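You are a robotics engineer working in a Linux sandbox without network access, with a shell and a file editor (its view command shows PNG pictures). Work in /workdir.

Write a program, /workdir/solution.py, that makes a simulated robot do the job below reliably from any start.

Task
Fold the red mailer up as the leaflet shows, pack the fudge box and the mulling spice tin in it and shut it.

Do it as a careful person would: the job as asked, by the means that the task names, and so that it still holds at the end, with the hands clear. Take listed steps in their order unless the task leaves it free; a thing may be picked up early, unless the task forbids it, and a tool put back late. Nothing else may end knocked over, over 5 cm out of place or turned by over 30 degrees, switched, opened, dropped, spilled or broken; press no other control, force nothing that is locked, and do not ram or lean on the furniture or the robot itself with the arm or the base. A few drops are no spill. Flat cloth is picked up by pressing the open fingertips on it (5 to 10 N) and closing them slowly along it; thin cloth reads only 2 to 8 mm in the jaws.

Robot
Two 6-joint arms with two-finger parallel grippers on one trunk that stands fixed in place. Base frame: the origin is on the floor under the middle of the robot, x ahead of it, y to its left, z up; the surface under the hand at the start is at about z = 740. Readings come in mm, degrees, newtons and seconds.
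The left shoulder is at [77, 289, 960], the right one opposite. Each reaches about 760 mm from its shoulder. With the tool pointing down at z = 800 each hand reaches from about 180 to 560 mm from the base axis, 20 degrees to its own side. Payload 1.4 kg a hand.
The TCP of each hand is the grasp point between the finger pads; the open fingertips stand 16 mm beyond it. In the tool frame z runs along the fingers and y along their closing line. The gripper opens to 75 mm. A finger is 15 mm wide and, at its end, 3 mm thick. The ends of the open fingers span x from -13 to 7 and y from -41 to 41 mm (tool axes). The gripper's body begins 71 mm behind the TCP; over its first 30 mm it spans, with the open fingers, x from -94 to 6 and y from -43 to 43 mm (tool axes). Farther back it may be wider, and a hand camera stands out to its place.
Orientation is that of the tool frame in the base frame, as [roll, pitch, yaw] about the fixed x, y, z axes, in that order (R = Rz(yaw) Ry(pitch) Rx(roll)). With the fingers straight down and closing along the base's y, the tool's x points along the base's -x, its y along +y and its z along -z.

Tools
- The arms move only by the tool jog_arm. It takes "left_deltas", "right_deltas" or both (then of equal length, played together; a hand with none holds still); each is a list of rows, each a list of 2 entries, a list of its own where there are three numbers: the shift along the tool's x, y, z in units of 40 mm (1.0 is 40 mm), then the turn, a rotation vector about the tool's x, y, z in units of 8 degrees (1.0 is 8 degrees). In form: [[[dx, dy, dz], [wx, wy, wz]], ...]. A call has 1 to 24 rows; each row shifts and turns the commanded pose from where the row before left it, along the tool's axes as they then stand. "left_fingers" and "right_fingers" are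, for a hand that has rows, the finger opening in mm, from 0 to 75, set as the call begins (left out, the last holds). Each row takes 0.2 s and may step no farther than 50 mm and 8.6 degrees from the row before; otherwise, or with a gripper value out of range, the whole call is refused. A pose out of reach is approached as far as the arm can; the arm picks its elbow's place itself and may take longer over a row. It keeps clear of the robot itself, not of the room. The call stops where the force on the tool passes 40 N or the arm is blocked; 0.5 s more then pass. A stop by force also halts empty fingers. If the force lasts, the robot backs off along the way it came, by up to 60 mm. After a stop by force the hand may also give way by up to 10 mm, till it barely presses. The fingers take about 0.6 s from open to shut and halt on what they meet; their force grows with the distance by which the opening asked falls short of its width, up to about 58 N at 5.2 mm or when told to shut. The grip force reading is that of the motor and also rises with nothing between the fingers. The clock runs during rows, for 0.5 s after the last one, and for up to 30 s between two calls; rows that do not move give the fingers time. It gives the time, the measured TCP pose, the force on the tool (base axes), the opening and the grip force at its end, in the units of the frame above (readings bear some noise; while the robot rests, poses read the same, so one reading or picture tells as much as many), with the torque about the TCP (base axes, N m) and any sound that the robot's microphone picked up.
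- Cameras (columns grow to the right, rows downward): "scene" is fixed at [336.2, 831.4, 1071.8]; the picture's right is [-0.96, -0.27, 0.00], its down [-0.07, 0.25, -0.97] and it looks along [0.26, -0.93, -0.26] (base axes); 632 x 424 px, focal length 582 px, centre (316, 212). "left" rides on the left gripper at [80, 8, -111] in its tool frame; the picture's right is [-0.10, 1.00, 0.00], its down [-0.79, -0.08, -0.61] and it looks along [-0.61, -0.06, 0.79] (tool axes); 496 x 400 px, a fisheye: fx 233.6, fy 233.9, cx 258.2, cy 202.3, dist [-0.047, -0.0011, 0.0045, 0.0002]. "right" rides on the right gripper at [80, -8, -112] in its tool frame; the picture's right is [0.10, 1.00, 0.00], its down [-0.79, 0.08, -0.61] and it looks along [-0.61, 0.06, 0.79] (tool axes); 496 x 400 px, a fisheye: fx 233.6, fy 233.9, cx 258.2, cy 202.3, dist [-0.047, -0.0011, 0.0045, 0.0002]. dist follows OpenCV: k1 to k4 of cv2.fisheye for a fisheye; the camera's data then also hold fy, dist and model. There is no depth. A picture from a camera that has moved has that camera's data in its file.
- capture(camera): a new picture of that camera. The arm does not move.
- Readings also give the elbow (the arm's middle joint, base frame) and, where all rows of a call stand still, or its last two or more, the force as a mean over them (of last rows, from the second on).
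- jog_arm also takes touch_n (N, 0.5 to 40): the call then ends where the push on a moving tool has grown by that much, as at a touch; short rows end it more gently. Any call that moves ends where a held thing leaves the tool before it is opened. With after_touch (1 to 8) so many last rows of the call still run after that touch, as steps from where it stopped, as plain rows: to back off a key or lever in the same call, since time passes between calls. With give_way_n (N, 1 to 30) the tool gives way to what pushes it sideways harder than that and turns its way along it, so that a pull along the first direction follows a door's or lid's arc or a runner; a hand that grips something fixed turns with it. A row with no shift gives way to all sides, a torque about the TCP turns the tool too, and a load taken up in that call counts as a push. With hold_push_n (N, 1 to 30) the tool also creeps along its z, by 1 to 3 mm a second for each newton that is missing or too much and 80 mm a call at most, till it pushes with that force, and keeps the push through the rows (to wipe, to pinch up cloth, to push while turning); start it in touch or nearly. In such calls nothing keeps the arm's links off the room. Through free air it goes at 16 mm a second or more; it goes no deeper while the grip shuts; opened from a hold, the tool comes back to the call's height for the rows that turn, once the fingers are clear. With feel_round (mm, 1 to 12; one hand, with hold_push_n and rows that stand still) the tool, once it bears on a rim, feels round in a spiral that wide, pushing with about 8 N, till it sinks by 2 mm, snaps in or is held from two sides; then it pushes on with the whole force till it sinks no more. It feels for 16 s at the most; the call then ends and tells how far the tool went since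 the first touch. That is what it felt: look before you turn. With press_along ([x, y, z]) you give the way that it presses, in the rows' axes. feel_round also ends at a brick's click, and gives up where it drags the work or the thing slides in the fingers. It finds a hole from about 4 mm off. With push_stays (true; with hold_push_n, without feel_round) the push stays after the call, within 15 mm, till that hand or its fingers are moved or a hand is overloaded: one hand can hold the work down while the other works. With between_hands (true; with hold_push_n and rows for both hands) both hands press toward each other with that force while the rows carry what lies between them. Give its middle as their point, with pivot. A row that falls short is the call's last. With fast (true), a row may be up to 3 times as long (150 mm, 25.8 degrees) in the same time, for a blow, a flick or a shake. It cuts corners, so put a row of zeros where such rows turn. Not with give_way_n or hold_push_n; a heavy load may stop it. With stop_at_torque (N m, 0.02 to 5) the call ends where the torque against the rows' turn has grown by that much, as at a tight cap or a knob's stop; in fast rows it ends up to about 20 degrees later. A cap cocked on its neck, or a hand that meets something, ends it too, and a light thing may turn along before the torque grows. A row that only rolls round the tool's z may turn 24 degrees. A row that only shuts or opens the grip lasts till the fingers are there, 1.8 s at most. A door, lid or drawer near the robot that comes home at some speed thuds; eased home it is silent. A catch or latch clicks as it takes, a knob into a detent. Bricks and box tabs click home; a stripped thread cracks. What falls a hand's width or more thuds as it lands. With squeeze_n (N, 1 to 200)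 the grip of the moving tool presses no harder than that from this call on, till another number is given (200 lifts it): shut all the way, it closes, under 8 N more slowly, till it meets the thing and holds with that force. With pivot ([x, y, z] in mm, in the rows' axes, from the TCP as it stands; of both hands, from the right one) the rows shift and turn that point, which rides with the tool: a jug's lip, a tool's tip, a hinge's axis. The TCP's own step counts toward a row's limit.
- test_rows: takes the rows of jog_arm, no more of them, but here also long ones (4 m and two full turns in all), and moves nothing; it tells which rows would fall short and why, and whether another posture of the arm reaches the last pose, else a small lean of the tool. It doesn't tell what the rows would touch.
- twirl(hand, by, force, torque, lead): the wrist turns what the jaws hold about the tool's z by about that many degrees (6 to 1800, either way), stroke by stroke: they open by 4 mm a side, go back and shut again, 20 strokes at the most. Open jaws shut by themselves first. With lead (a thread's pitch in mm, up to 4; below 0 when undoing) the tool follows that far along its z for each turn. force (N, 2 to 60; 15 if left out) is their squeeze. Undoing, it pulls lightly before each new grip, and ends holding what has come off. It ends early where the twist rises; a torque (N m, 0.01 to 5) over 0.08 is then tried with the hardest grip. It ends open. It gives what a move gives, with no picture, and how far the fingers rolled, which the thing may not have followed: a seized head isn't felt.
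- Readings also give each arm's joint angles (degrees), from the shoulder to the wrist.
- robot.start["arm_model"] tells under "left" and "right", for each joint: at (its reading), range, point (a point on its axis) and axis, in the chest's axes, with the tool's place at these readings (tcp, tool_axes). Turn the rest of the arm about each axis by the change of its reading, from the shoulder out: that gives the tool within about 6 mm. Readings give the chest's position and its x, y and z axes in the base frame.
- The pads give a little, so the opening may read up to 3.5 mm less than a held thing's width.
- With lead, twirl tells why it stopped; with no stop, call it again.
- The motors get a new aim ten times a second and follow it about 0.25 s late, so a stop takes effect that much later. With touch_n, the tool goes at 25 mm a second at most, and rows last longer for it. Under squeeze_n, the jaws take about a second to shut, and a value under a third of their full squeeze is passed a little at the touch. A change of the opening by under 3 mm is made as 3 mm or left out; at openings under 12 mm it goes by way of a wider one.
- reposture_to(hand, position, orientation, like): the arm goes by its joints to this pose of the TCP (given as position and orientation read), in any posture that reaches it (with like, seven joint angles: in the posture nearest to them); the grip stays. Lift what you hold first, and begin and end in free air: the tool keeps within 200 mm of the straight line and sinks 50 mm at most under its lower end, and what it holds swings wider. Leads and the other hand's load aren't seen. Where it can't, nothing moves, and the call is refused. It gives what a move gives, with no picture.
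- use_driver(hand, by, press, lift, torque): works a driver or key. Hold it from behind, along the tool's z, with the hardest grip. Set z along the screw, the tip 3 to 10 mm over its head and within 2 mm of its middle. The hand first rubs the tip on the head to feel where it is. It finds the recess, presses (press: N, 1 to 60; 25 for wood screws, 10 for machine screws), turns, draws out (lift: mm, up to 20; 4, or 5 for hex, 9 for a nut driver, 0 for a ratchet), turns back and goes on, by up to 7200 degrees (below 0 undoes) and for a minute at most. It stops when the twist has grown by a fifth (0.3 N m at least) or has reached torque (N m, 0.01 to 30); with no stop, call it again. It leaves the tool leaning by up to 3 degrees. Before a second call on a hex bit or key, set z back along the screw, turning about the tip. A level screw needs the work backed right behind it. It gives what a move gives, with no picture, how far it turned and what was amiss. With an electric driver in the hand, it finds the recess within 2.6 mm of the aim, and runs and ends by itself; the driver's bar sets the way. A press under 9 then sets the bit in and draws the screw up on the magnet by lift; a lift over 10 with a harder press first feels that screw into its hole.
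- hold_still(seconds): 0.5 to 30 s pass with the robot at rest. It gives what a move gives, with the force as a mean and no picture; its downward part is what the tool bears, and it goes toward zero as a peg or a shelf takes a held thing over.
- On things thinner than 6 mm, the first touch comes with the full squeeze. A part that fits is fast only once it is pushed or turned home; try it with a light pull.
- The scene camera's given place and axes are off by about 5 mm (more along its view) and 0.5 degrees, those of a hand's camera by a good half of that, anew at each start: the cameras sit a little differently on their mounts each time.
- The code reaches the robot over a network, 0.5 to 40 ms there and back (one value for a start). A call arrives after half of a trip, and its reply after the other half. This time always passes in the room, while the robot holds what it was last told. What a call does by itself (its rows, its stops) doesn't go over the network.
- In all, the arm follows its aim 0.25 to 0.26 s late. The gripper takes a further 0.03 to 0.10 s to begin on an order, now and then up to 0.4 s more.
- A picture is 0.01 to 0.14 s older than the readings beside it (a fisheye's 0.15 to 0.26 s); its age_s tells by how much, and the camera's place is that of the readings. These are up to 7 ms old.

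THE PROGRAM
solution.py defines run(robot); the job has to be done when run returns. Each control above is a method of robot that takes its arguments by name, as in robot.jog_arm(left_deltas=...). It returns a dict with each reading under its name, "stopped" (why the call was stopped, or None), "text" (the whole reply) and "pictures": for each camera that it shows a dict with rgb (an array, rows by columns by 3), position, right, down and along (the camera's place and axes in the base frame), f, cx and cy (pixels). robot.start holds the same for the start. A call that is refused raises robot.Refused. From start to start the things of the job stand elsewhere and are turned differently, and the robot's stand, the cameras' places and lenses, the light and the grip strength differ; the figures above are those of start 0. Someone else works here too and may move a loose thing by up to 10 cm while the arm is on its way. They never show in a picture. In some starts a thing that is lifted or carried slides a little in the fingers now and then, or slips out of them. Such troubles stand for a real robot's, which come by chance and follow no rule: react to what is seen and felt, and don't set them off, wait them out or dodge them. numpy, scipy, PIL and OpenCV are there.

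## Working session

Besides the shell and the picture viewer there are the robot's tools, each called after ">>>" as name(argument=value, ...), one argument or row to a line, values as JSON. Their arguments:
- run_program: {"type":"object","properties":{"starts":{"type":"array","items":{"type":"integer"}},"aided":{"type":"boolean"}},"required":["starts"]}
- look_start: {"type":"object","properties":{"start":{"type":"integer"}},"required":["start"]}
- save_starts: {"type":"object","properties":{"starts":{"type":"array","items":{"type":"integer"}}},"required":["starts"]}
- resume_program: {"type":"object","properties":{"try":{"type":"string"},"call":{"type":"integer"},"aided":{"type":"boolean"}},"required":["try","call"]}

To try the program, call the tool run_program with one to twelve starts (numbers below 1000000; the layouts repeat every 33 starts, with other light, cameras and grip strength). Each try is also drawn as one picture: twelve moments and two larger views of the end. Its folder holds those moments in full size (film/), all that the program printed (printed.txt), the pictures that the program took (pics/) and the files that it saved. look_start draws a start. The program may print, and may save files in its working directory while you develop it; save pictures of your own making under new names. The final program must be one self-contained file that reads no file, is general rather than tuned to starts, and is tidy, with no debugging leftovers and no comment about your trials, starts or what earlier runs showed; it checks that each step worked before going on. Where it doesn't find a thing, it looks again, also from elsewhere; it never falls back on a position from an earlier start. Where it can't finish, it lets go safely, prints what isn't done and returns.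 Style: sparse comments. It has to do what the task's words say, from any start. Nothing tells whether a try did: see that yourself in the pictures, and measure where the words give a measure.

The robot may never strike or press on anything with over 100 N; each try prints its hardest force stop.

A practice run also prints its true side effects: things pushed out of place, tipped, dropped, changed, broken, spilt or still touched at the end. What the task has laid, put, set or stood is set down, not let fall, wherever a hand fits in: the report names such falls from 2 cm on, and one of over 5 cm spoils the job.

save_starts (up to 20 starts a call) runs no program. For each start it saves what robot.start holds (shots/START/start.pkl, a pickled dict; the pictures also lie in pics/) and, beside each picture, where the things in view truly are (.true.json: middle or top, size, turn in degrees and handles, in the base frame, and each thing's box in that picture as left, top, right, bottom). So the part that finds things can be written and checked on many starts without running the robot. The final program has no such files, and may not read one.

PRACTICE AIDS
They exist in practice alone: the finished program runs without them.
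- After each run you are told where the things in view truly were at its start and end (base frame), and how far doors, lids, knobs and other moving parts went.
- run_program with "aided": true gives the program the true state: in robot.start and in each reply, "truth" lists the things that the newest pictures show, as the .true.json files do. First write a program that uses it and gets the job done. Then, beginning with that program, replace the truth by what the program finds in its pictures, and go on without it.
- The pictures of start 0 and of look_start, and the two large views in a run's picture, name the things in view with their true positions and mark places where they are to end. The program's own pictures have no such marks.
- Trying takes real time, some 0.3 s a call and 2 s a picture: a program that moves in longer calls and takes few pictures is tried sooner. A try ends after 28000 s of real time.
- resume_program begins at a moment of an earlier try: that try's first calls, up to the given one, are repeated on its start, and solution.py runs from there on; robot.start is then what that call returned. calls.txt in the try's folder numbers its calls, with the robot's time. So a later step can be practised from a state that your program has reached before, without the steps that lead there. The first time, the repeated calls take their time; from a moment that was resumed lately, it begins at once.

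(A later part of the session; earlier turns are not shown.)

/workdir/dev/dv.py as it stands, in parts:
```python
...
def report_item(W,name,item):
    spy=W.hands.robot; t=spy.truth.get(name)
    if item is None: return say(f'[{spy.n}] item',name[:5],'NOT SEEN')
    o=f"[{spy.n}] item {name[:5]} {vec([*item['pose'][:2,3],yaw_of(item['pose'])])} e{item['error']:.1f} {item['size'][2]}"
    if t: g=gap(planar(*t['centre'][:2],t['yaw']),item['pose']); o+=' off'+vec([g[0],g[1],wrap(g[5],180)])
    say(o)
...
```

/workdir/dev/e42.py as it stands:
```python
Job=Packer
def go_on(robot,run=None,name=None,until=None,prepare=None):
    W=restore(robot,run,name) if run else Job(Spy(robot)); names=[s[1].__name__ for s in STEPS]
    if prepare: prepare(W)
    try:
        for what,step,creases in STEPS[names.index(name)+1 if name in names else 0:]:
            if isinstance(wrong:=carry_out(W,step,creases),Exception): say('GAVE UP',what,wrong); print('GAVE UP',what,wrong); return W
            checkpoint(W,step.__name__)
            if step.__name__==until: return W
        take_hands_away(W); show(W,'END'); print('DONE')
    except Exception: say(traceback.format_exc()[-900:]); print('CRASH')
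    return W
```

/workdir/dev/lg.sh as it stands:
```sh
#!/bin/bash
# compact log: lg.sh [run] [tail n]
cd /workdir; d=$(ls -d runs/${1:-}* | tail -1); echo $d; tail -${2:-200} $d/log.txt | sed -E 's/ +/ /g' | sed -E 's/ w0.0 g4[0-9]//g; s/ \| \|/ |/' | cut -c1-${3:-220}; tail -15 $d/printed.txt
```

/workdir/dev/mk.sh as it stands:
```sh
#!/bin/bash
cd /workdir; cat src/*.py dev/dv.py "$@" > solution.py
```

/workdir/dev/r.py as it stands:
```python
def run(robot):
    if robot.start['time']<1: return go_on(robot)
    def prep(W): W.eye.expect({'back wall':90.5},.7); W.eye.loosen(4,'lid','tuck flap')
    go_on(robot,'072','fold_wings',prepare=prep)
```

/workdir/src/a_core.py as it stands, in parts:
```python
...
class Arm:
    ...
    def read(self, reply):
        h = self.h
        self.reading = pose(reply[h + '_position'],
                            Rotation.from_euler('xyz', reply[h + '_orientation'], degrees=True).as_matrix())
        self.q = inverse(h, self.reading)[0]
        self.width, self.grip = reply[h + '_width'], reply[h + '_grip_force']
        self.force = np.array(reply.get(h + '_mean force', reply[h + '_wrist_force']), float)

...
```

```bash
cd /workdir; dev/lg.sh 076 | sed 's/lt=90~1(78) li=90~1(101)//'
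```

```text
runs/076_start2
travel right lack 0 ends 15 5
[405] look r ok 306/2/314 s3 d[0.2 0.3 0.1 0.0 -0.1 0.1]  | [-1.2 -0.8 0.0]
[407] look r ok 274/3/288 s2 d[-0.2 0.0 0.2 -0.1 0.0 0.0]  | [-1.2 -0.7 0.0]
[408] a-10/56 r:[14 49 200] e[-1 1 2] w65.9 | B=91 F=89 lbe=90? lfe=90? li=101 lw=95 lo=90 lt=78 L=-11 rbe=90? rfe=90? ri=90 rw=95 ro=90 rt=90 T=60 | [-1.2 -0.7 0.0]
[409] a6/65 r:[13 10 188] e[-2 3 4] f[0 0 -1] w65.9 | L=4 T=66 | [-1.3 -0.7 0.0]
[410] a16/73 r:[14 -11 170] e[-1 3 1] f[0 0 -2] w65.9 | L=15 T=77 | [-1.3 -0.8 0.0]
[411] a25/81 r:[14 -23 155] e[-1 6 3] f[0 1 -3] w65.9 | L=22 T=88 | [-1.3 -0.8 0.0]
[412] a33/88 r:[13 -30 140] e[-2 7 2] f[0 1 -4] w65.9 | L=29 T=97 | [-1.3 -0.7 0.1]
[414] look r ok 151/12/165 s1 d[-1.1 -1.0 -1.9 0.0 0.1 -0.1]  | [0.6 2.1 0.4]
[414] c35/94 [30 105 40 36] r:[15 -5 129] e[-2 6 0] f[0 1 -3] w49.1 | L=31 T=105 | [0.6 2.1 0.4]
[416] look r ok 151/11/162 s0 d[0.5 0.2 -0.1 0.0 0.0 -0.1]  | [0.6 1.4 0.4]
[416] c38/102 [37 105 40 36] r:[15 -13 121] e[0 2 0] f[0 1 -3] w49.1 | L=38 | [0.6 1.4 0.4]
[418] look r ok 172/9/186 s4 d[-2.8 0.1 1.2 -0.1 0.3 -0.3] T=119~1(111)  | [-0.2 1.9 0.5]
[418] c42/110 [42 113 42 39] r:[16 -14 113] e[2 0 -1] f[0 1 -3] w46.7 | L=44 T=111 | [-0.2 1.9 0.5]
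[420] look r ok 159/13/175 s1 d[2.3 1.1 0.3 0.1 -0.2 0.2]  | [-0.6 0.2 0.1]
[420] c47/116 [50 114 39 38] r:[15 -20 104] e[1 -1 -1] f[0 1 -3] w44.3 g3 | L=51 T=114 | [-0.6 0.2 0.1]
 ! 421 ['stopped in row 3 (right hand): the held thing left the tool; the commanded '] [0 0 0] [-1 -1 1]
[425] look r ok 181/10/204 s1 d[-0.6 -0.6 0.0 0.1 -0.1 0.1]  | [-0.2 1.2 -0.1]
[425] c52/116 [53 117 38 38] r:[15 -21 100] e[0 -1 -1] f[0 1 -3] w41.9 | L=54 T=117 | [-0.2 1.2 -0.1]
[426] c61/116 [61 118 37 39] r:[16 -25 88] e[1 1 -1] f[0 1 -3] w41.9 g4 | L=62 | [-0.2 1.2 -0.1]
[427] c69/114 [67 115 39 39] r:[16 -28 79] e[1 1 1] f[0 2 -3] w44.3 | L=68 T=114 | [0.0 2.3 0.0]
[428] p71 r:[17 -10 91] e[2 2 3] f[0 -1 -3] w51.3 | F=87 T=102 | [-0.1 -0.4 0.0]
[429] p74 r:[16 -9 86] e[1 3 2] f[0 -1 -3] w58.6 | L=72 | [0.2 -2.1 -0.8]
[430] p79 r:[16 -10 80] e[1 4 2] f[0 -1 -3] w61.6 | L=77 T=99 | [0.2 -2.5 -0.7]
[431] p85 r:[16 -13 69] e[1 2 -2] f[0 0 -4] w61.6 | L=87 T=92 | [0.6 -3.1 -0.9]
[432] p91 r:[16 -14 64] e[1 1 0] f[0 0 -6] w61.6 | L=91 T=88 | [0.6 -3.2 -0.9]
[433] p91 r:[15 -14 65] e[0 1 1] f[0 0 -12] w61.6 | [0.6 -3.2 -0.9]
[436] look r ok 280/4/297 s1 d[-6.1 -5.1 -0.7 -0.8 0.9 -0.1] F=90~0(88) L=89~4(91) T=88~3(88)  lw=92~3(95) rw=92~3(95) | [-1.2 -0.9 0.3]
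CHECKPOINT shut 076_start2 436 t=752 cpu=4 {'jog': (26, 66), 'cap': (8, 5), 'rep': (2, 3)} [399 -1 -91] B=91 F=88 lbe=90? lfe=90? li=101 lw=95 lo=90 lt=78 L=91 rbe=90? rfe=90? ri=90 rw=95 ro=90 rt=90 T=88
[437] END l:[-368 -118 174] e[0 -1 0] w34.3 r:[372 -103 172] e[1 -1 -2] w61.6 | [-1.2 -0.9 0.3]
DONE
```

```bash
cd /workdir && cat > dev/sm.py <<'EOF'
"""summary of runs: sm.py 077 [-v]"""
import sys,glob,re,os
for d in sorted(glob.glob(f'/workdir/runs/{sys.argv[1]}*')):
    L=open(d+'/log.txt').read().split('\n') if os.path.exists(d+'/log.txt') else []
    o=[]; last=None
    for l in L:
        if l.startswith('CHECKPOINT'):
            p=l.split(); last=l
            if 'curled' not in p[1]: o.append(''.join(w[0] for w in p[1].split('_'))+':'+p[3])
        elif l.startswith('TROUBLE'): o.append('\n   TROUBLE '+l[8:].split(' Traceback')[0][:70].split('  ')[0]+'\n  ')
        elif l.startswith('GAVE'): o.append(l[:90])
        elif ' LOST ' in l or ' BAD ' in l: o.append(re.sub(r'\[(\d+)\] look (.) (\w).*',r'<\3\1>',l))
        elif 'NOT SEEN' in l: o.append('<N%s>'%l.split(']')[0][1:])
        elif l.startswith(' ') and '!' in l[:5] and 'left the tool' not in l and 'click' not in l: o.append('{%s %s}'%(l.split()[1],re.sub(r"stopped in row \d+ ",'',l.split('[',1)[1])[1:42]))
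        elif 'Error' in l: o.append(l[:120])
    print(os.path.basename(d),' '.join(o))
    if last: print('    ',re.sub(r"\{.*\}",'',last)[11:].replace('?',''))
    p=open(d+'/printed.txt').read().strip().split('\n')[-1] if os.path.exists(d+'/printed.txt') else ''
    print('    ',p[:150])
EOF
echo "def run(robot): go_on(robot)" > dev/r.py; dev/mk.sh dev/e42.py dev/r.py; nproc; free -g | head -2
```

```text
2
               total        used        free      shared  buff/cache   available
Mem:               3           0           3           0           0           3
```

>>> run_program(
  starts=[0,1,3,5,7,11,18,30],
  aided=true,
)

```text
start 0: the program ran to its end; ended at 748 s after 437 calls; force stops 1, the hardest at 40 N; side effects: none; picture: runs/077_start0/film.png
truly, at the start (base frame, mm): red mailer middle [498.0, 41.0, 741.0], turned -127.0 degrees; fudge box middle [527.0, 300.0, 749.0], turned -6.0 degrees; red mailer inside top [501.0, 39.0, 743.0], turned -127.0 degrees; mulling spice tin middle [609.0, -400.0, 749.0], turned 157.0 degrees; red mailer front wall middle [428.0, 94.0, 741.0], turned to 0.0 degrees (shut 90.0, open 0.0); red mailer right front ear middle [360.0, 1.0, 741.0], turned to -0.0 degrees (shut 90.0, open 0.0); red mailer left front ear middle [497.0, 185.0, 741.0], turned to -0.0 degrees (shut 90.0, open 0.0); red mailer right outer wall middle [423.0, -59.0, 741.0], turned to -0.0 degrees (shut 90.0, open 0.0); red mailer right wall top middle [402.0, -87.0, 741.0], turned to 0.0 degrees (shut 90.0, open 0.0); red mailer right inner wall middle [382.0, -115.0, 741.0], turned to 0.0 degrees (shut 90.0, open 0.0); red mailer left outer wall middle [573.0, 141.0, 741.0], turned to -0.0 degrees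 (shut 90.0, open 0.0); red mailer left wall top middle [593.0, 169.0, 741.0], turned to 0.0 degrees (shut 90.0, open 0.0); red mailer back wall middle [569.0, -12.0, 741.0], turned to -0.0 degrees (shut 90.0, open 0.0); red mailer right back ear middle [499.0, -103.0, 741.0], turned to 0.0 degrees (shut 90.0, open 0.0); red mailer left inner wall middle [614.0, 197.0, 741.0], turned to 0.0 degrees (shut 90.0, open 0.0); red mailer left back ear middle [636.0, 81.0, 741.0], turned to 0.0 degrees (shut 90.0, open 0.0)
truly, at the end (base frame, mm): red mailer middle [392.0, -5.0, 741.0], turned -92.0 degrees; fudge box middle [394.0, -5.0, 752.0], turned -91.0 degrees; red mailer inside top [396.0, -6.0, 743.0], turned -92.0 degrees; mulling spice tin middle [392.0, -8.0, 770.0], turned -93.0 degrees; red mailer right wall top middle [388.0, -96.0, 805.0], turned to 89.9 degrees (shut 90.0, open 0.0); red mailer left wall top middle [395.0, 85.0, 805.0], turned to 89.9 degrees (shut 90.0, open 0.0); red mailer right outer wall middle [387.0, -99.0, 773.0], turned to 89.6 degrees (shut 90.0, open 0.0); red mailer left outer wall middle [396.0, 88.0, 773.0], turned to 89.6 degrees (shut 90.0, open 0.0); red mailer right inner wall middle [388.0, -92.0, 774.0], turned to 89.4 degrees (shut 90.0, open 0.0); red mailer left inner wall middle [395.0, 81.0, 774.0], turned to 89.4 degrees (shut 90.0, open 0.0); red mailer left lid wing middle [396.0, 75.0, 779.0], turned to 93.9 degrees (shut 90.0, open 0.0); red mailer front wall middle [335.0, -3.0, 773.0], turned to 89.2 degrees (shut 90.0, open 0.0); red mailer tuck flap middle [338.0, -3.0, 772.0], turned to 88.3 degrees (shut 90.0, open 0.0); red mailer lid middle [392.0, -5.0, 802.0], turned to 91.3 degrees (shut 90.0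, open 0.0); red mailer back wall middle [447.0, -8.0, 773.0], turned to 91.1 degrees (shut 90.0, open 0.0)
truly, parts that move: red mailer front wall turns from 90 (shut) to 0 (open) degrees: 0 at the start, 0 to 142 on the way, 89.2 at the end; red mailer right front ear turns from 90 (shut) to 0 (open) degrees: -0 at the start, -9.3 to 172 on the way, 89.5 at the end; red mailer left front ear turns from 90 (shut) to 0 (open) degrees: -0 at the start, -9.3 to 172 on the way, 89.5 at the end; red mailer right outer wall turns from 90 (shut) to 0 (open) degrees: -0 at the start, -0 to 90.4 on the way, 89.6 at the end; red mailer right wall top turns from 90 (shut) to 0 (open) degrees: 0 at the start, 0 to 99.2 on the way, 89.9 at the end; red mailer right inner wall turns from 90 (shut) to 0 (open) degrees: 0 at the start, 0 to 109.4 on the way, 89.4 at the end; red mailer left outer wall turns from 90 (shut) to 0 (open) degrees: -0 at the start, -0.6 to 90.4 on the way, 89.6 at the end; red mailer left wall top turns from 90 (shut) to 0 (open) degrees: 0 at the start, -0.1 to 91.6 on the way, 89.9 at the end
DONE

start 1: the program ran to its end; ended at 742 s after 423 calls; force stops 1, the hardest at 40 N; side effects: none; picture: runs/077_start1/film.png
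truly, at the start (base frame, mm): red mailer middle [428.0, 37.0, 741.0], turned -15.0 degrees; fudge box middle [311.0, 364.0, 749.0], turned -174.0 degrees; red mailer inside top [429.0, 41.0, 743.0], turned -15.0 degrees; mulling spice tin middle [390.0, -237.0, 749.0], turned -66.0 degrees; red mailer left lid wing middle [373.0, 233.0, 741.0], turned to 0.0 degrees (shut 90.0, open 0.0); red mailer left back ear middle [340.0, 151.0, 741.0], turned to 0.0 degrees (shut 90.0, open 0.0); red mailer left front ear middle [294.0, -16.0, 741.0], turned to -0.0 degrees (shut 90.0, open 0.0); red mailer front wall middle [405.0, -48.0, 741.0], turned to 0.0 degrees (shut 90.0, open 0.0); red mailer left outer wall middle [307.0, 70.0, 741.0], turned to -0.0 degrees (shut 90.0, open 0.0); red mailer lid middle [474.0, 205.0, 741.0], turned to -0.0 degrees (shut 90.0, open 0.0); red mailer left wall top middle [274.0, 79.0, 741.0], turned to 0.0 degrees (shut 90.0, open 0.0); red mailer back wall middle [451.0, 122.0, 741.0], turned to -0.0 degrees (shut 90.0, open 0.0); red mailer left inner wall middle [241.0, 88.0, 741.0], turned to 0.0 degrees (shut 90.0, open 0.0); red mailer tuck flap middle [496.0, 285.0, 741.0], turned to -0.0 degrees (shut 90.0, open 0.0); red mailer right front ear middle [516.0, -77.0, 741.0], turned to -0.0 degrees (shut 90.0, open 0.0); red mailer right lid wing middle [576.0, 178.0, 741.0], turned to 0.0 degrees (shut 90.0, open 0.0)
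truly, at the end (base frame, mm): red mailer middle [397.0, 2.0, 741.0], turned -90.0 degrees; red mailer inside top [401.0, 2.0, 743.0], turned -90.0 degrees; mulling spice tin middle [400.0, 4.0, 770.0], turned 89.0 degrees; red mailer right wall top middle [397.0, -88.0, 805.0], turned to 89.8 degrees (shut 90.0, open 0.0); red mailer left wall top middle [397.0, 92.0, 804.0], turned to 90.5 degrees (shut 90.0, open 0.0); red mailer right outer wall middle [397.0, -91.0, 773.0], turned to 89.6 degrees (shut 90.0, open 0.0); red mailer left outer wall middle [397.0, 96.0, 773.0], turned to 89.6 degrees (shut 90.0, open 0.0); red mailer right inner wall middle [397.0, -84.0, 774.0], turned to 89.5 degrees (shut 90.0, open 0.0); red mailer left inner wall middle [397.0, 89.0, 773.0], turned to 88.9 degrees (shut 90.0, open 0.0); red mailer left lid wing middle [398.0, 82.0, 779.0], turned to 94.4 degrees (shut 90.0, open 0.0); red mailer front wall middle [340.0, 2.0, 773.0], turned to 89.2 degrees (shut 90.0, open 0.0); red mailer lid middle [397.0, 2.0, 802.0], turned to 91.2 degrees (shut 90.0, open 0.0); red mailer tuck flap middle [343.0, 2.0, 772.0], turned to 88.4 degrees (shut 90.0, open 0.0); red mailer back wall middle [453.0, 2.0, 773.0], turned to 91.2 degrees (shut 90.0, open 0.0)
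truly, parts that move: red mailer left lid wing turns from 90 (shut) to 0 (open) degrees: 0 at the start, 0 to 172 on the way, 94.4 at the end; red mailer left back ear turns from 90 (shut) to 0 (open) degrees: 0 at the start, -77.5 to 160 on the way, 89.5 at the end; red mailer left front ear turns from 90 (shut) to 0 (open) degrees: -0 at the start, -6.7 to 172 on the way, 89.5 at the end; red mailer front wall turns from 90 (shut) to 0 (open) degrees: 0 at the start, 0 to 140.9 on the way, 89.2 at the end; red mailer left outer wall turns from 90 (shut) to 0 (open) degrees: -0 at the start, -0 to 90.4 on the way, 89.6 at the end; red mailer lid turns from 90 (shut) to 0 (open) degrees: -0 at the start, -31.7 to 91.2 on the way, 91.2 at the end; red mailer left wall top turns from 90 (shut) to 0 (open) degrees: 0 at the start, 0 to 98.8 on the way, 90.5 at the end; red mailer back wall turns from 90 (shut) to 0 (open) degrees: -0 at the start, -0 to 161.1 on the way, 91.2 at the end
DONE

start 3: the program ran to its end; ended at 586 s after 339 calls; force stops 0; side effects: none; picture: runs/077_start3/film.png
truly, at the start (base frame, mm): red mailer middle [446.0, 32.0, 741.0], turned -70.0 degrees; fudge box middle [530.0, 288.0, 749.0], turned 11.0 degrees; red mailer inside top [450.0, 33.0, 743.0], turned -70.0 degrees; mulling spice tin middle [420.0, -378.0, 749.0], turned 51.0 degrees; red mailer right front ear middle [405.0, -106.0, 741.0], turned to -0.0 degrees (shut 90.0, open 0.0); red mailer front wall middle [364.0, 1.0, 741.0], turned to 0.0 degrees (shut 90.0, open 0.0); red mailer right outer wall middle [489.0, -85.0, 741.0], turned to -0.0 degrees (shut 90.0, open 0.0); red mailer right wall top middle [502.0, -118.0, 741.0],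 turned to 0.0 degrees (shut 90.0, open 0.0); red mailer right inner wall middle [514.0, -150.0, 741.0], turned to 0.0 degrees (shut 90.0, open 0.0); red mailer left inner wall middle [378.0, 214.0, 741.0], turned to 0.0 degrees (shut 90.0, open 0.0); red mailer left front ear middle [324.0, 110.0, 741.0], turned to -0.0 degrees (shut 90.0, open 0.0); red mailer left wall top middle [390.0, 182.0, 741.0], turned to 0.0 degrees (shut 90.0, open 0.0); red mailer right back ear middle [567.0, -45.0, 741.0], turned to 0.0 degrees (shut 90.0, open 0.0); red mailer back wall middle [528.0, 63.0, 741.0], turned to -0.0 degrees (shut 90.0, open 0.0); red mailer left outer wall middle [402.0, 149.0, 741.0], turned to -0.0 degrees (shut 90.0, open 0.0); red mailer left back ear middle [487.0, 170.0, 741.0], turned to 0.0 degrees (shut 90.0, open 0.0)
truly, at the end (base frame, mm): red mailer middle [424.0, 1.0, 741.0], turned -90.0 degrees; fudge box middle [396.0, 482.0, 749.0], turned 1.0 degrees; red mailer inside top [428.0, 1.0, 743.0], turned -90.0 degrees; mulling spice tin middle [405.0, -477.0, 749.0], turned 1.0 degrees; red mailer right wall top middle [425.0, -90.0, 804.0], turned to 91.0 degrees (shut 90.0, open 0.0); red mailer left wall top middle [424.0, 91.0, 805.0], turned to 89.8 degrees (shut 90.0, open 0.0); red mailer right lid wing middle [492.0, -104.0, 859.0], turned to 0.2 degrees (shut 90.0, open 0.0); red mailer left lid wing middle [491.0, 106.0, 859.0], turned to -0.1 degrees (shut 90.0, open 0.0); red mailer right outer wall middle [425.0, -93.0, 773.0], turned to 89.6 degrees (shut 90.0, open 0.0); red mailer left outer wall middle [424.0, 94.0, 773.0], turned to 89.6 degrees (shut 90.0, open 0.0); red mailer right inner wall middle [425.0, -86.0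, 773.0], turned to 88.3 degrees (shut 90.0, open 0.0); red mailer left inner wall middle [424.0, 87.0, 774.0], turned to 89.6 degrees (shut 90.0, open 0.0); red mailer front wall middle [368.0, 0.0, 773.0], turned to 90.8 degrees (shut 90.0, open 0.0); red mailer lid middle [491.0, 1.0, 859.0], turned to -9.3 degrees (shut 90.0, open 0.0); red mailer tuck flap middle [506.0, 1.0, 940.0], turned to 0.6 degrees (shut 90.0, open 0.0); red mailer back wall middle [481.0, 1.0, 773.0], turned to 89.1 degrees (shut 90.0, open 0.0)
truly, parts that move: red mailer right front ear turns from 90 (shut) to 0 (open) degrees: -0 at the start, -13.3 to 172 on the way, 89.5 at the end; red mailer front wall turns from 90 (shut) to 0 (open) degrees: 0 at the start, 0 to 143.9 on the way, 90.8 at the end; red mailer right outer wall turns from 90 (shut) to 0 (open) degrees: -0 at the start, -0 to 90.4 on the way, 89.6 at the end; red mailer right wall top turns from 90 (shut) to 0 (open) degrees: 0 at the start, 0 to 99.2 on the way, 91 at the end; red mailer right inner wall turns from 90 (shut) to 0 (open) degrees: 0 at the start, 0 to 109.5 on the way, 88.3 at the end; red mailer left inner wall turns from 90 (shut) to 0 (open) degrees: 0 at the start, 0 to 110.6 on the way, 89.6 at the end; red mailer left front ear turns from 90 (shut) to 0 (open) degrees: -0 at the start, -13.3 to 172 on the way, 89.5 at the end; red mailer left wall top turns from 90 (shut) to 0 (open) degrees: 0 at the start, -0.1 to 91.1 on the way, 89.8 at the end
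GAVE UP pack the two things a pose is out of the left arm's reach

start 5: the program ran to its end; ended at 167 s after 81 calls; force stops 0; side effects: none; picture: runs/077_start5/film.png
truly, at the start (base frame, mm): red mailer middle [306.0, -35.0, 741.0], turned -109.0 degrees; fudge box middle [405.0, 353.0, 749.0], turned -28.0 degrees; red mailer inside top [309.0, -37.0, 743.0], turned -109.0 degrees; mulling spice tin middle [578.0, -286.0, 749.0], turned 71.0 degrees; red mailer left inner wall middle [369.0, 148.0, 741.0], turned to 0.0 degrees (shut 90.0, open 0.0); red mailer left wall top middle [357.0, 116.0, 741.0], turned to 0.0 degrees (shut 90.0, open 0.0); red mailer left outer wall middle [346.0, 83.0, 741.0], turned to -0.0 degrees (shut 90.0, open 0.0); red mailer left front ear middle [261.0, 101.0, 741.0], turned to -0.0 degrees (shut 90.0, open 0.0); red mailer left back ear middle [425.0, 45.0, 741.0], turned to 0.0 degrees (shut 90.0, open 0.0); red mailer front wall middle [223.0, -7.0, 741.0], turned to 0.0 degrees (shut 90.0, open 0.0); red mailer left lid wing middle [505.0, 7.0, 741.0], turned to 0.0 degrees (shut 90.0, open 0.0); red mailer back wall middle [389.0, -64.0, 741.0], turned to -0.0 degrees (shut 90.0, open 0.0); red mailer lid middle [471.0, -92.0, 741.0], turned to -0.0 degrees (shut 90.0, open 0.0); red mailer right inner wall middle [242.0, -219.0, 741.0], turned to 0.0 degrees (shut 90.0, open 0.0); red mailer right front ear middle [186.0, -116.0, 741.0], turned to -0.0 degrees (shut 90.0, open 0.0); red mailer right outer wall middle [265.0, -154.0, 741.0], turned to -0.0 degrees (shut 90.0, open 0.0)
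truly, at the end (base frame, mm): red mailer middle [266.0, -152.0, 741.0], turned -60.0 degrees; fudge box middle [402.0, 479.0, 749.0], turned -1.0 degrees; red mailer inside top [269.0, -150.0, 743.0], turned -60.0 degrees; mulling spice tin middle [398.0, -482.0, 749.0], turned 179.0 degrees; red mailer right front ear middle [247.0, -294.0, 742.0], turned to 0.0 degrees (shut 90.0, open 0.0); red mailer right inner wall middle [361.0, -320.0, 742.0], turned to 0.0 degrees (shut 90.0, open 0.0); red mailer right wall top middle [345.0, -291.0, 742.0], turned to -0.0 degrees (shut 90.0, open 0.0); red mailer right outer wall middle [327.0, -260.0, 742.0], turned to 0.0 degrees (shut 90.0, open 0.0); red mailer right back ear middle [398.0, -209.0, 742.0], turned to 0.0 degrees (shut 90.0, open 0.0); red mailer front wall middle [189.0, -195.0, 742.0], turned to 0.0 degrees (shut 90.0, open 0.0); red mailer back wall middle [342.0, -108.0, 742.0], turned to 0.0 degrees (shut 90.0, open 0.0); red mailer right lid wing middle [470.0, -157.0, 742.0], turned to 0.0 degrees (shut 90.0, open 0.0); red mailer left front ear middle [133.0, -94.0, 742.0], turned to 0.0 degrees (shut 90.0, open 0.0); red mailer lid middle [417.0, -65.0, 741.0], turned to -0.0 degrees (shut 90.0, open 0.0); red mailer left outer wall middle [204.0, -43.0, 742.0], turned to 0.0 degrees (shut 90.0, open 0.0); red mailer left lid wing middle [366.0, 26.0, 742.0], turned to 0.0 degrees (shut 90.0, open 0.0)
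truly, parts that move: red mailer left inner wall turns from 90 (shut) to 0 (open) degrees: 0 at the start, 0 to 0 on the way, 0 at the end; red mailer left wall top turns from 90 (shut) to 0 (open) degrees: 0 at the start, 0 to 0.1 on the way, 0.1 at the end; red mailer left outer wall turns from 90 (shut) to 0 (open) degrees: -0 at the start, -0 to -0 on the way, 0 at the end; red mailer left front ear turns from 90 (shut) to 0 (open) degrees: -0 at the start, -0 to -0 on the way, 0 at the end; red mailer left back ear turns from 90 (shut) to 0 (open) degrees: 0 at the start, 0 to 0 on the way, 0 at the end; red mailer front wall turns from 90 (shut) to 0 (open) degrees: 0 at the start, 0 to 0 on the way, 0 at the end; red mailer left lid wing turns from 90 (shut) to 0 (open) degrees: 0 at the start, 0 to 0 on the way, 0 at the end; red mailer back wall turns from 90 (shut) to 0 (open) degrees: -0 at the start, -0 to -0 on the way, 0 at the end
GAVE UP lay out the blank the mailer cannot be made out

start 7: the program ran to its end; ended at 752 s after 442 calls; force stops 0; side effects: none; picture: runs/077_start7/film.png
truly, at the start (base frame, mm): red mailer middle [457.0, -36.0, 741.0], turned -147.0 degrees; fudge box middle [559.0, 350.0, 749.0], turned -71.0 degrees; red mailer inside top [459.0, -39.0, 743.0], turned -147.0 degrees; mulling spice tin middle [435.0, -352.0, 749.0], turned 8.0 degrees; red mailer front wall middle [409.0, 38.0, 741.0], turned to 0.0 degrees (shut 90.0, open 0.0); red mailer right front ear middle [313.0, -25.0, 741.0], turned to -0.0 degrees (shut 90.0, open 0.0); red mailer left front ear middle [506.0, 99.0, 741.0], turned to -0.0 degrees (shut 90.0, open 0.0); red mailer right outer wall middle [352.0,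 -104.0, 741.0], turned to -0.0 degrees (shut 90.0, open 0.0); red mailer right wall top middle [322.0, -123.0, 741.0], turned to 0.0 degrees (shut 90.0, open 0.0); red mailer left outer wall middle [562.0, 32.0, 741.0], turned to -0.0 degrees (shut 90.0, open 0.0); red mailer right inner wall middle [294.0, -141.0, 741.0], turned to 0.0 degrees (shut 90.0, open 0.0); red mailer left wall top middle [591.0, 51.0, 741.0], turned to 0.0 degrees (shut 90.0, open 0.0); red mailer back wall middle [504.0, -110.0, 741.0], turned to -0.0 degrees (shut 90.0, open 0.0); red mailer right lid wing middle [463.0, -240.0, 741.0], turned to 0.0 degrees (shut 90.0, open 0.0); red mailer right back ear middle [407.0, -171.0, 741.0], turned to 0.0 degrees (shut 90.0, open 0.0); red mailer left inner wall middle [620.0, 70.0, 741.0], turned to 0.0 degrees (shut 90.0, open 0.0)
truly, at the end (base frame, mm): red mailer middle [410.0, 0.0, 741.0], turned -91.0 degrees; red mailer inside top [414.0, 0.0, 743.0], turned -91.0 degrees; mulling spice tin middle [413.0, 7.0, 770.0], turned 89.0 degrees; red mailer left wall top middle [412.0, 90.0, 805.0], turned to 89.3 degrees (shut 90.0, open 0.0); red mailer right wall top middle [408.0, -90.0, 805.0], turned to 90.4 degrees (shut 90.0, open 0.0); red mailer left outer wall middle [412.0, 94.0, 773.0], turned to 89.6 degrees (shut 90.0, open 0.0); red mailer right outer wall middle [408.0, -93.0, 773.0], turned to 89.6 degrees (shut 90.0, open 0.0); red mailer left inner wall middle [412.0, 86.0, 774.0], turned to 90.0 degrees (shut 90.0, open 0.0); red mailer right inner wall middle [408.0, -86.0, 773.0], turned to 89.0 degrees (shut 90.0, open 0.0); red mailer left lid wing middle [412.0, 80.0, 779.0], turned to 94.6 degrees (shut 90.0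, open 0.0); red mailer front wall middle [353.0, 1.0, 773.0], turned to 89.2 degrees (shut 90.0, open 0.0); red mailer tuck flap middle [356.0, 1.0, 772.0], turned to 88.3 degrees (shut 90.0, open 0.0); red mailer lid middle [410.0, 0.0, 802.0], turned to 91.2 degrees (shut 90.0, open 0.0); red mailer back wall middle [466.0, -1.0, 773.0], turned to 91.2 degrees (shut 90.0, open 0.0)
truly, parts that move: red mailer front wall turns from 90 (shut) to 0 (open) degrees: 0 at the start, 0 to 142.5 on the way, 89.2 at the end; red mailer right front ear turns from 90 (shut) to 0 (open) degrees: -0 at the start, -10.1 to 172 on the way, 89.5 at the end; red mailer left front ear turns from 90 (shut) to 0 (open) degrees: -0 at the start, -10.1 to 172 on the way, 89.5 at the end; red mailer right outer wall turns from 90 (shut) to 0 (open) degrees: -0 at the start, -0 to 90.4 on the way, 89.6 at the end; red mailer right wall top turns from 90 (shut) to 0 (open) degrees: 0 at the start, -0.1 to 99.2 on the way, 90.4 at the end; red mailer left outer wall turns from 90 (shut) to 0 (open) degrees: -0 at the start, -0 to 90.4 on the way, 89.6 at the end; red mailer right inner wall turns from 90 (shut) to 0 (open) degrees: 0 at the start, 0 to 107 on the way, 89 at the end; red mailer left wall top turns from 90 (shut) to 0 (open) degrees: 0 at the start, 0 to 97.2 on the way, 89.3 at the end
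DONE

start 11: the program ran to its end; ended at 795 s after 450 calls; force stops 0; side effects: none; picture: runs/077_start11/film.png
truly, at the start (base frame, mm): red mailer middle [434.0, -18.0, 741.0], turned 97.0 degrees; fudge box middle [654.0, 241.0, 749.0], turned 110.0 degrees; red mailer inside top [430.0, -19.0, 743.0], turned 97.0 degrees; mulling spice tin middle [601.0, -340.0, 749.0], turned 121.0 degrees; red mailer right inner wall middle [410.0, 175.0, 741.0], turned to 0.0 degrees (shut 90.0, open 0.0); red mailer left inner wall middle [457.0, -211.0, 741.0], turned to 0.0 degrees (shut 90.0, open 0.0); red mailer right wall top middle [414.0, 141.0, 741.0], turned to 0.0 degrees (shut 90.0, open 0.0); red mailer left wall top middle [453.0, -177.0, 741.0], turned to 0.0 degrees (shut 90.0, open 0.0); red mailer left lid wing middle [273.0, -144.0, 741.0], turned to 0.0 degrees (shut 90.0, open 0.0)
truly, at the end (base frame, mm): red mailer middle [403.0, 2.0, 741.0], turned -90.0 degrees; fudge box middle [404.0, 0.0, 752.0], turned 90.0 degrees; red mailer inside top [407.0, 2.0, 743.0], turned -90.0 degrees; mulling spice tin middle [402.0, -4.0, 770.0], turned -90.0 degrees; red mailer left wall top middle [403.0, 92.0, 804.0], turned to 91.0 degrees (shut 90.0, open 0.0); red mailer right wall top middle [404.0, -89.0, 805.0], turned to 90.0 degrees (shut 90.0, open 0.0); red mailer right front ear middle [372.0, -89.0, 772.0], turned to 89.5 degrees (shut 90.0, open 0.0); red mailer left outer wall middle [403.0, 95.0, 773.0], turned to 89.6 degrees (shut 90.0, open 0.0); red mailer right outer wall middle [404.0, -92.0, 773.0], turned to 89.6 degrees (shut 90.0, open 0.0); red mailer left inner wall middle [403.0, 88.0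, 773.0], turned to 88.3 degrees (shut 90.0, open 0.0); red mailer right inner wall middle [404.0, -85.0, 774.0], turned to 89.3 degrees (shut 90.0, open 0.0); red mailer left lid wing middle [404.0, 81.0, 779.0], turned to 95.5 degrees (shut 90.0, open 0.0); red mailer front wall middle [346.0, 1.0, 773.0], turned to 89.2 degrees (shut 90.0, open 0.0); red mailer lid middle [403.0, 2.0, 802.0], turned to 91.2 degrees (shut 90.0, open 0.0); red mailer tuck flap middle [349.0, 1.0, 772.0], turned to 88.4 degrees (shut 90.0, open 0.0); red mailer back wall middle [459.0, 2.0, 773.0], turned to 91.2 degrees (shut 90.0, open 0.0)
truly, parts that move: red mailer right inner wall turns from 90 (shut) to 0 (open) degrees: 0 at the start, 0 to 108.1 on the way, 89.3 at the end; red mailer left inner wall turns from 90 (shut) to 0 (open) degrees: 0 at the start, 0 to 106.2 on the way, 88.3 at the end; red mailer right wall top turns from 90 (shut) to 0 (open) degrees: 0 at the start, 0 to 99.1 on the way, 90 at the end; red mailer left wall top turns from 90 (shut) to 0 (open) degrees: 0 at the start, 0 to 92.3 on the way, 91 at the end; red mailer left lid wing turns from 90 (shut) to 0 (open) degrees: 0 at the start, -0.1 to 172 on the way, 95.5 at the end; red mailer right back ear turns from 90 (shut) to 0 (open) degrees: -0 at the start, -71 to 171.2 on the way, 89.5 at the end; red mailer right outer wall turns from 90 (shut) to 0 (open) degrees: -0 at the start, -0 to 90.4 on the way, 89.6 at the end; red mailer right lid wing turns from 90 (shut) to 0 (open) degrees: 0 at the start, 0 to 172 on the way, 94.9 at the end
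DONE

start 18: the program ran to its end; ended at 748 s after 425 calls; force stops 1, the hardest at 47 N; side effects: none; picture: runs/077_start18/film.png
truly, at the start (base frame, mm): red mailer middle [416.0, 15.0, 741.0], turned 114.0 degrees; fudge box middle [670.0, 291.0, 749.0], turned 177.0 degrees; red mailer inside top [413.0, 13.0, 743.0], turned 114.0 degrees; mulling spice tin middle [621.0, -313.0, 749.0], turned -75.0 degrees; red mailer right inner wall middle [338.0, 193.0, 741.0], turned to 0.0 degrees (shut 90.0, open 0.0); red mailer right wall top middle [352.0, 161.0, 741.0], turned to 0.0 degrees (shut 90.0, open 0.0); red mailer left lid wing middle [298.0, -152.0, 741.0], turned to 0.0 degrees (shut 90.0, open 0.0); red mailer right outer wall middle [366.0, 129.0, 741.0], turned to -0.0 degrees (shut 90.0, open 0.0); red mailer right front ear middle [450.0, 155.0, 741.0], turned to -0.0 degrees (shut 90.0, open 0.0); red mailer left inner wall middle [494.0, -163.0, 741.0], turned to 0.0 degrees (shut 90.0, open 0.0)
truly, at the end (base frame, mm): red mailer middle [419.0, 14.0, 741.0], turned -91.0 degrees; fudge box middle [421.0, 10.0, 752.0], turned 88.0 degrees; red mailer inside top [423.0, 14.0, 743.0], turned -91.0 degrees; mulling spice tin middle [418.0, 11.0, 770.0], turned 89.0 degrees; red mailer left wall top middle [421.0, 104.0, 804.0], turned to 90.8 degrees (shut 90.0, open 0.0); red mailer left outer wall middle [421.0, 108.0, 773.0], turned to 89.6 degrees (shut 90.0, open 0.0); red mailer left inner wall middle [421.0, 101.0, 773.0], turned to 88.5 degrees (shut 90.0, open 0.0); red mailer right wall top middle [417.0, -76.0, 804.0], turned to 90.8 degrees (shut 90.0, open 0.0); red mailer left lid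 wing middle [422.0, 94.0, 779.0], turned to 94.4 degrees (shut 90.0, open 0.0); red mailer right outer wall middle [417.0, -79.0, 773.0], turned to 89.6 degrees (shut 90.0, open 0.0); red mailer right inner wall middle [417.0, -72.0, 773.0], turned to 88.5 degrees (shut 90.0, open 0.0); red mailer front wall middle [362.0, 16.0, 773.0], turned to 89.4 degrees (shut 90.0, open 0.0); red mailer tuck flap middle [365.0, 16.0, 772.0], turned to 88.1 degrees (shut 90.0, open 0.0); red mailer lid middle [419.0, 14.0, 802.0], turned to 91.5 degrees (shut 90.0, open 0.0); red mailer back wall middle [475.0, 13.0, 773.0], turned to 90.9 degrees (shut 90.0, open 0.0)
truly, parts that move: red mailer right inner wall turns from 90 (shut) to 0 (open) degrees: 0 at the start, 0 to 109.6 on the way, 88.5 at the end; red mailer right wall top turns from 90 (shut) to 0 (open) degrees: 0 at the start, -0.1 to 99.4 on the way, 90.8 at the end; red mailer left lid wing turns from 90 (shut) to 0 (open) degrees: 0 at the start, 0 to 172 on the way, 94.4 at the end; red mailer right outer wall turns from 90 (shut) to 0 (open) degrees: -0 at the start, -0 to 90.4 on the way, 89.6 at the end; red mailer right front ear turns from 90 (shut) to 0 (open) degrees: -0 at the start, -9 to 172 on the way, 89.5 at the end; red mailer left inner wall turns from 90 (shut) to 0 (open) degrees: 0 at the start, 0 to 109.7 on the way, 88.5 at the end; red mailer right back ear turns from 90 (shut) to 0 (open) degrees: 0 at the start, -71.4 to 170.1 on the way, 89.5 at the end; red mailer right lid wing turns from 90 (shut) to 0 (open) degrees: 0 at the start, 0 to 172 on the way, 94.3 at the end
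DONE

start 30: the program ran to its end; ended at 72 s after 38 calls; force stops 0; side effects: none; picture: runs/077_start30/film.png
truly, at the start (base frame, mm): red mailer middle [363.0, -114.0, 741.0], turned 26.0 degrees; fudge box middle [442.0, 259.0, 749.0], turned 31.0 degrees; red mailer inside top [361.0, -111.0, 743.0], turned 26.0 degrees; mulling spice tin middle [499.0, -446.0, 749.0], turned -73.0 degrees; red mailer lid middle [286.0, 42.0, 741.0], turned to -0.0 degrees (shut 90.0, open 0.0); red mailer right lid wing middle [381.0, 89.0, 741.0], turned to 0.0 degrees (shut 90.0, open 0.0); red mailer tuck flap middle [250.0, 117.0, 741.0], turned to -0.0 degrees (shut 90.0, open 0.0); red mailer back wall middle [324.0, -35.0, 741.0], turned to -0.0 degrees (shut 90.0, open 0.0); red mailer right back ear middle [428.0, 14.0, 741.0], turned to 0.0 degrees (shut 90.0, open 0.0); red mailer left lid wing middle [191.0, -4.0, 741.0], turned to 0.0 degrees (shut 90.0, open 0.0); red mailer left back ear middle [221.0, -87.0, 741.0], turned to 0.0 degrees (shut 90.0, open 0.0); red mailer right outer wall middle [475.0, -60.0, 741.0], turned to -0.0 degrees (shut 90.0, open 0.0); red mailer right wall top middle [506.0, -44.0, 741.0], turned to 0.0 degrees (shut 90.0, open 0.0); red mailer right inner wall middle [537.0, -29.0, 741.0], turned to 0.0 degrees (shut 90.0, open 0.0); red mailer left outer wall middle [250.0, -169.0, 741.0], turned to -0.0 degrees (shut 90.0, open 0.0); red mailer front wall middle [401.0, -193.0, 741.0], turned to 0.0 degrees (shut 90.0, open 0.0)
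truly, at the end (base frame, mm): red mailer middle [363.0, -114.0, 741.0], turned 26.0 degrees; fudge box middle [400.0, 487.0, 749.0], turned 1.0 degrees; red mailer inside top [361.0, -111.0, 743.0], turned 26.0 degrees; mulling spice tin middle [499.0, -446.0, 749.0], turned -73.0 degrees; red mailer left front ear middle [297.0, -243.0, 741.0], turned to -0.0 degrees (shut 90.0, open 0.0); red mailer left wall top middle [219.0, -185.0, 741.0], turned to -0.0 degrees (shut 90.0, open 0.0); red mailer left inner wall middle [188.0, -200.0, 741.0], turned to -0.0 degrees (shut 90.0, open 0.0); red mailer left outer wall middle [250.0, -169.0, 741.0], turned to -0.0 degrees (shut 90.0, open 0.0); red mailer front wall middle [401.0, -193.0, 741.0], turned to 0.0 degrees (shut 90.0, open 0.0); red mailer tuck flap middle [250.0, 117.0, 741.0], turned to -0.0 degrees (shut 90.0, open 0.0); red mailer left back ear middle [221.0, -87.0, 741.0], turned to 0.0 degrees (shut 90.0, open 0.0); red mailer right lid wing middle [381.0, 89.0, 741.0], turned to 0.0 degrees (shut 90.0, open 0.0); red mailer right front ear middle [504.0, -142.0, 741.0], turned to -0.0 degrees (shut 90.0, open 0.0); red mailer back wall middle [324.0, -35.0, 741.0], turned to -0.0 degrees (shut 90.0, open 0.0); red mailer lid middle [286.0, 42.0, 741.0], turned to -0.0 degrees (shut 90.0, open 0.0); red mailer right outer wall middle [475.0, -60.0, 741.0], turned to -0.0 degrees (shut 90.0, open 0.0)
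truly, parts that move: red mailer lid turns from 90 (shut) to 0 (open) degrees: -0 at the start, -0 to -0 on the way, -0 at the end; red mailer right lid wing turns from 90 (shut) to 0 (open) degrees: 0 at the start, 0 to 0 on the way, 0 at the end; red mailer tuck flap turns from 90 (shut) to 0 (open) degrees: -0 at the start, -0 to -0 on the way, -0 at the end; red mailer back wall turns from 90 (shut) to 0 (open) degrees: -0 at the start, -0 to -0 on the way, -0 at the end; red mailer right back ear turns from 90 (shut) to 0 (open) degrees: 0 at the start, 0 to 0 on the way, 0 at the end; red mailer left lid wing turns from 90 (shut) to 0 (open) degrees: 0 at the start, 0 to 0 on the way, 0 at the end; red mailer left back ear turns from 90 (shut) to 0 (open) degrees: 0 at the start, 0 to 0 on the way, 0 at the end; red mailer right outer wall turns from 90 (shut) to 0 (open) degrees: -0 at the start, -0 to -0 on the way, -0 at the end
GAVE UP set the two things aside a pose is out of the left arm's reach
```

```bash
cd /workdir; python dev/sm.py 077
```

```text
077_start0 s:20 sba:44 {59 (left hand): the force on the tool passed} <B63> <B63> lob:83 lfw:111 fbw:141 ffw:157 fre:189 fle:214 fls:254 frs:291 pb:320 ft:339 fw:402 s:436
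     shut 077_start0 436 t=743 cpu=43  [396 2 -92] B=91 F=89 lbe=90 lfe=90 li=89 lw=94 lo=90 lt=90 L=91 rbe=90 rfe=90 ri=89 rw=94 ro=90 rt=90 T=88
     DONE
077_start1 s:16 sba:38 {44 (left hand): the force on the tool passed} lob:59 lfw:82 <B103> <B103> fbw:130 ffw:147 fre:177 {189 the left forearm leant on something, up t} {191 the left forearm leant on something, up t} fle:200 fls:240 frs:280 pb:307 ft:323 fw:383 s:422
     shut 077_start1 422 t=737 cpu=46  [398 1 -91] B=91 F=89 lbe=90 lfe=90 li=89 lw=94 lo=90 lt=90 L=91 rbe=90 rfe=90 ri=90 rw=94 ro=90 rt=90 T=88
     DONE
077_start11 s:20 sba:47 lob:75 lfw:100 fbw:146 ffw:163 fre:199 fle:223 fls:266 frs:310 pb:344 ft:358 fw:418 s:449
     shut 077_start11 449 t=790 cpu=45  [403 2 -90] B=91 F=89 lbe=90 lfe=90 li=88 lw=96 lo=90 lt=91 L=91 rbe=90 rfe=90 ri=89 rw=95 ro=90 rt=90 T=88
     DONE
077_start18 s:20 sba:50 lob:71 lfw:92 fbw:119 ffw:136 fre:165 fle:188 fls:227 frs:267 pb:295 ft:307 fw:368 s:424
     shut 077_start18 424 t=743 cpu=46  [427 9 -93] B=91 F=89 lbe=90 lfe=90 li=88 lw=94 lo=90 lt=91 L=92 rbe=90 rfe=90 ri=88 rw=94 ro=90 rt=91 T=88
     DONE
077_start3 s:18 sba:45 lob:73 lfw:96 fbw:166 ffw:183 fre:216 fle:237 fls:280 frs:326 
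   TROUBLE a pose is out of the left arm's reach ^^^^^^
   
   TROUBLE a pose is out of the left arm's reach ^^^^^^
   
   TROUBLE a pose is out of the left arm's reach ^^^^^^
   GAVE UP pack the two things a pose is out of the left arm's reach
     fold_right_side 077_start3 326 t=552 cpu=28  [424 -4 -90] B=89 F=91 lbe=90 lfe=90 li=90 lo=90 lt=90 L=-9 rbe=90 rfe=90 ri=88 ro=90 rt=91
     GAVE UP pack the two things a pose is out of the left arm's reach
077_start30 s:16 
   TROUBLE a pose is out of the left arm's reach ^^^^^^
   
   TROUBLE a pose is out of the left arm's reach ^^^^^^
   
   TROUBLE a pose is out of the left arm's reach ^^^^^^
   GAVE UP set the two things aside a pose is out of the left arm's reach
     survey 077_start30 16 t=28 cpu=7  [362 -119 25] 
     GAVE UP set the two things aside a pose is out of the left arm's reach
077_start5 s:18 sba:42 <B51> <B51> <L51> <B52> <B52> <L52> <B55> <B55> <L55> <B57> <B57> <L57> <B59> <B59> <L59> <B61> <B61> <L61> 
   TROUBLE the mailer cannot be made out y", line 2075, in carry_out
   <B64> <B64> <L64> <B66> <B66> <L66> <B68> <B68> <L68> <B70> <B70> <L70> 
   TROUBLE the mailer cannot be made out s}, 6)
   <B73> <B73> <L73> <B75> <B75> <L75> <B77> <B77> <L77> <B79> <B79> <L79> 
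   TROUBLE the mailer cannot be made out s}, 6)
   GAVE UP lay out the blank the mailer cannot be made out
     set_both_aside 077_start5 42 t=78 cpu=8  [307 -34 -109] 
     GAVE UP lay out the blank the mailer cannot be made out
077_start7 s:19 sba:46 lob:84 lfw:110 fbw:141 ffw:158 fre:191 fle:216 fls:253 frs:296 pb:331 ft:348 fw:410 s:441
     shut 077_start7 441 t=747 cpu=43  [401 1 -91] B=91 F=89 lbe=90 lfe=90 li=90 lw=95 lo=90 lt=89 L=91 rbe=90 rfe=90 ri=89 rw=95 ro=90 rt=90 T=88
     DONE
```

```bash
cd /workdir
grep -A8 -m1 TROUBLE runs/077_start3/log.txt | cut -c1-170; grep -B8 -m1 TROUBLE runs/077_start3/log.txt | cut -c1-170; echo; grep -B14 -m1 TROUBLE runs/077_start30/log.txt | cut -c1-170; echo; sed -n '/set_both_aside/,$p' runs/077_start5/log.txt | head -14 | cut -c1-200
```

```text
TROUBLE a pose is out of the left arm's reach ^^^^^^
                           fingers={} if opening is None else {h: opening}):
                           ^^^^^^^^^^^^^^^^^^^^^^^^^^^^^^^^^^^^^^^^^^^^^^^^
  File "solution.py", line 338, in move
    aims[h], heading[h] = self.aims_for(h, poses[h], pushes, point)
                          ~~~~~~~~~~~~~^^^^^^^^^^^^^^^^^^^^^^^^^^^^
  File "solution.py", line 364, in aims_for
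    raise Trouble('a pose is out of the %s arm\'s reach' % h)
<run_path>.Trouble: a pose is out of the left arm's reach
[319] w0.0/13 tab87.1,2.0 r:[89 18 12] e[-1 0 1] f[0 0 -3] w8.7 g35 |  | [-4.3 -0.4 0.9]
   ! 320 ['heard: click, click']
[320] w0.0/13 tab87.0,1.9 r:[91 18 12] e[1 0 1] f[0 0 -22] w8.7 g34 |  | [-4.5 -0.4 1.0]
[321] open    r:[87 19 12] e[-3 1 1] f[0 0 -22] w17.6 | ri=88 rt=91 | [-4.4 -0.4 0.9]
[323] look r ok 206/1/221 s4 d[1.7 0.1 -0.1 0.0 -0.2 0.1]  | [-5.0 -0.5 0.7]
CHECKPOINT fold_right_side 077_start3 326 t=552 cpu=28 {'cap': (59, 42), 'jog': (259, 891), 'rep': (8, 18)} [424 -4 -90] B=89? F=91 lbe=90 lfe=90 li=90 lo=90 lt=90 L=-9? 
[330] item fudge [742 -140 68] e2.2 18 off[335 -628 67]
travel left lack 0 ends 59 -139
TROUBLE a pose is out of the left arm's reach ^^^^^^

[1] look l ok 224/4/312 s2 d[158.9 87.5 74.9 -0.5 -16.3 17.6]  | [1.3 6.6 2.1]
[2] look r ok 177/6/269 s4 d[8.7 -4.8 -6.8 3.4 -2.3 4.1]  | [1.5 5.0 1.3]
[6] look l ok 184/0/189 s2 d[-1.2 0.6 -1.0 0.0 0.0 -0.2]  | [1.4 4.2 1.2]
[8] look l ok 218/2/250 s8 d[-3.4 1.0 1.5 0.8 -0.1 -0.4]  | [2.1 2.8 0.7]
[10] look l ok 167/1/219 s6 d[-0.9 -0.4 0.8 -0.1 -0.3 -0.3]  | [3.2 1.9 0.6]
[12] look r ok 178/0/187 s4 d[2.1 -3.2 -4.2 -1.3 0.0 0.0]  | [2.4 3.5 0.7]
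[14] look r ok 222/0/242 s2 d[-0.1 -0.6 -0.3 -0.1 0.1 -0.1]  | [2.4 3.3 0.7]
[16] look r ok 179/1/185 s2 d[-0.2 -0.9 -0.4 0.2 0.0 0.0]  | [2.5 3.3 0.7]
CHECKPOINT survey 077_start30 16 t=28 cpu=7 {'cap': (8, 8), 'jog': (8, 19)} [362 -119 25] 
[18] item fudge [439 252 28] e1.5 18 off[-6 -5 -3]
[22] picked  l:[227 302 3] e[-1 0 -1] w40.9 g8 |  | [2.5 3.4 0.8]
[28] item fudge [812 -130 83] e1.4 18 off[401 -624 82]
travel left lack 0 ends 59 -221
TROUBLE a pose is out of the left arm's reach ^^^^^^

CHECKPOINT set_both_aside 077_start5 42 t=78 cpu=8 {'cap': (13, 11), 'jog': (29, 68)} [307 -34 -109] 
drag [-114   86] [190   0] 15 of 16
[45] look r ok 209/2/264 s4 d[-0.2 0.0 -0.7 0.0 0.0 0.1]  | [1.8 -1.1 0.2]
[51] look r BAD 20/156/180 s40  | [-95.4 -23.9 -57.8]
[51] look r BAD 20/157/181 s33  | [-95.4 -23.9 -57.8]
[51] look r LOST 38/133/181 s14  | [-95.4 -23.9 -57.8]
[52] look l BAD 48/157/268 s31  | [-95.4 -23.9 -57.8]
[52] look l BAD 49/155/268 s24  | [-95.4 -23.9 -57.8]
[52] look l LOST 44/158/268 s4  | [-95.4 -23.9 -57.8]
[55] look r BAD 52/158/260 s37  | [-95.4 -24.1 -57.7]
[55] look r BAD 45/146/227 s36  | [-95.4 -24.1 -57.7]
[55] look r LOST 50/262/378 s10  | [-95.4 -24.1 -57.7]
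[57] look r BAD 63/185/268 s39  | [-95.4 -23.9 -57.8]
[57] look r BAD 63/185/277 s30  | [-95.4 -23.9 -57.8]
```

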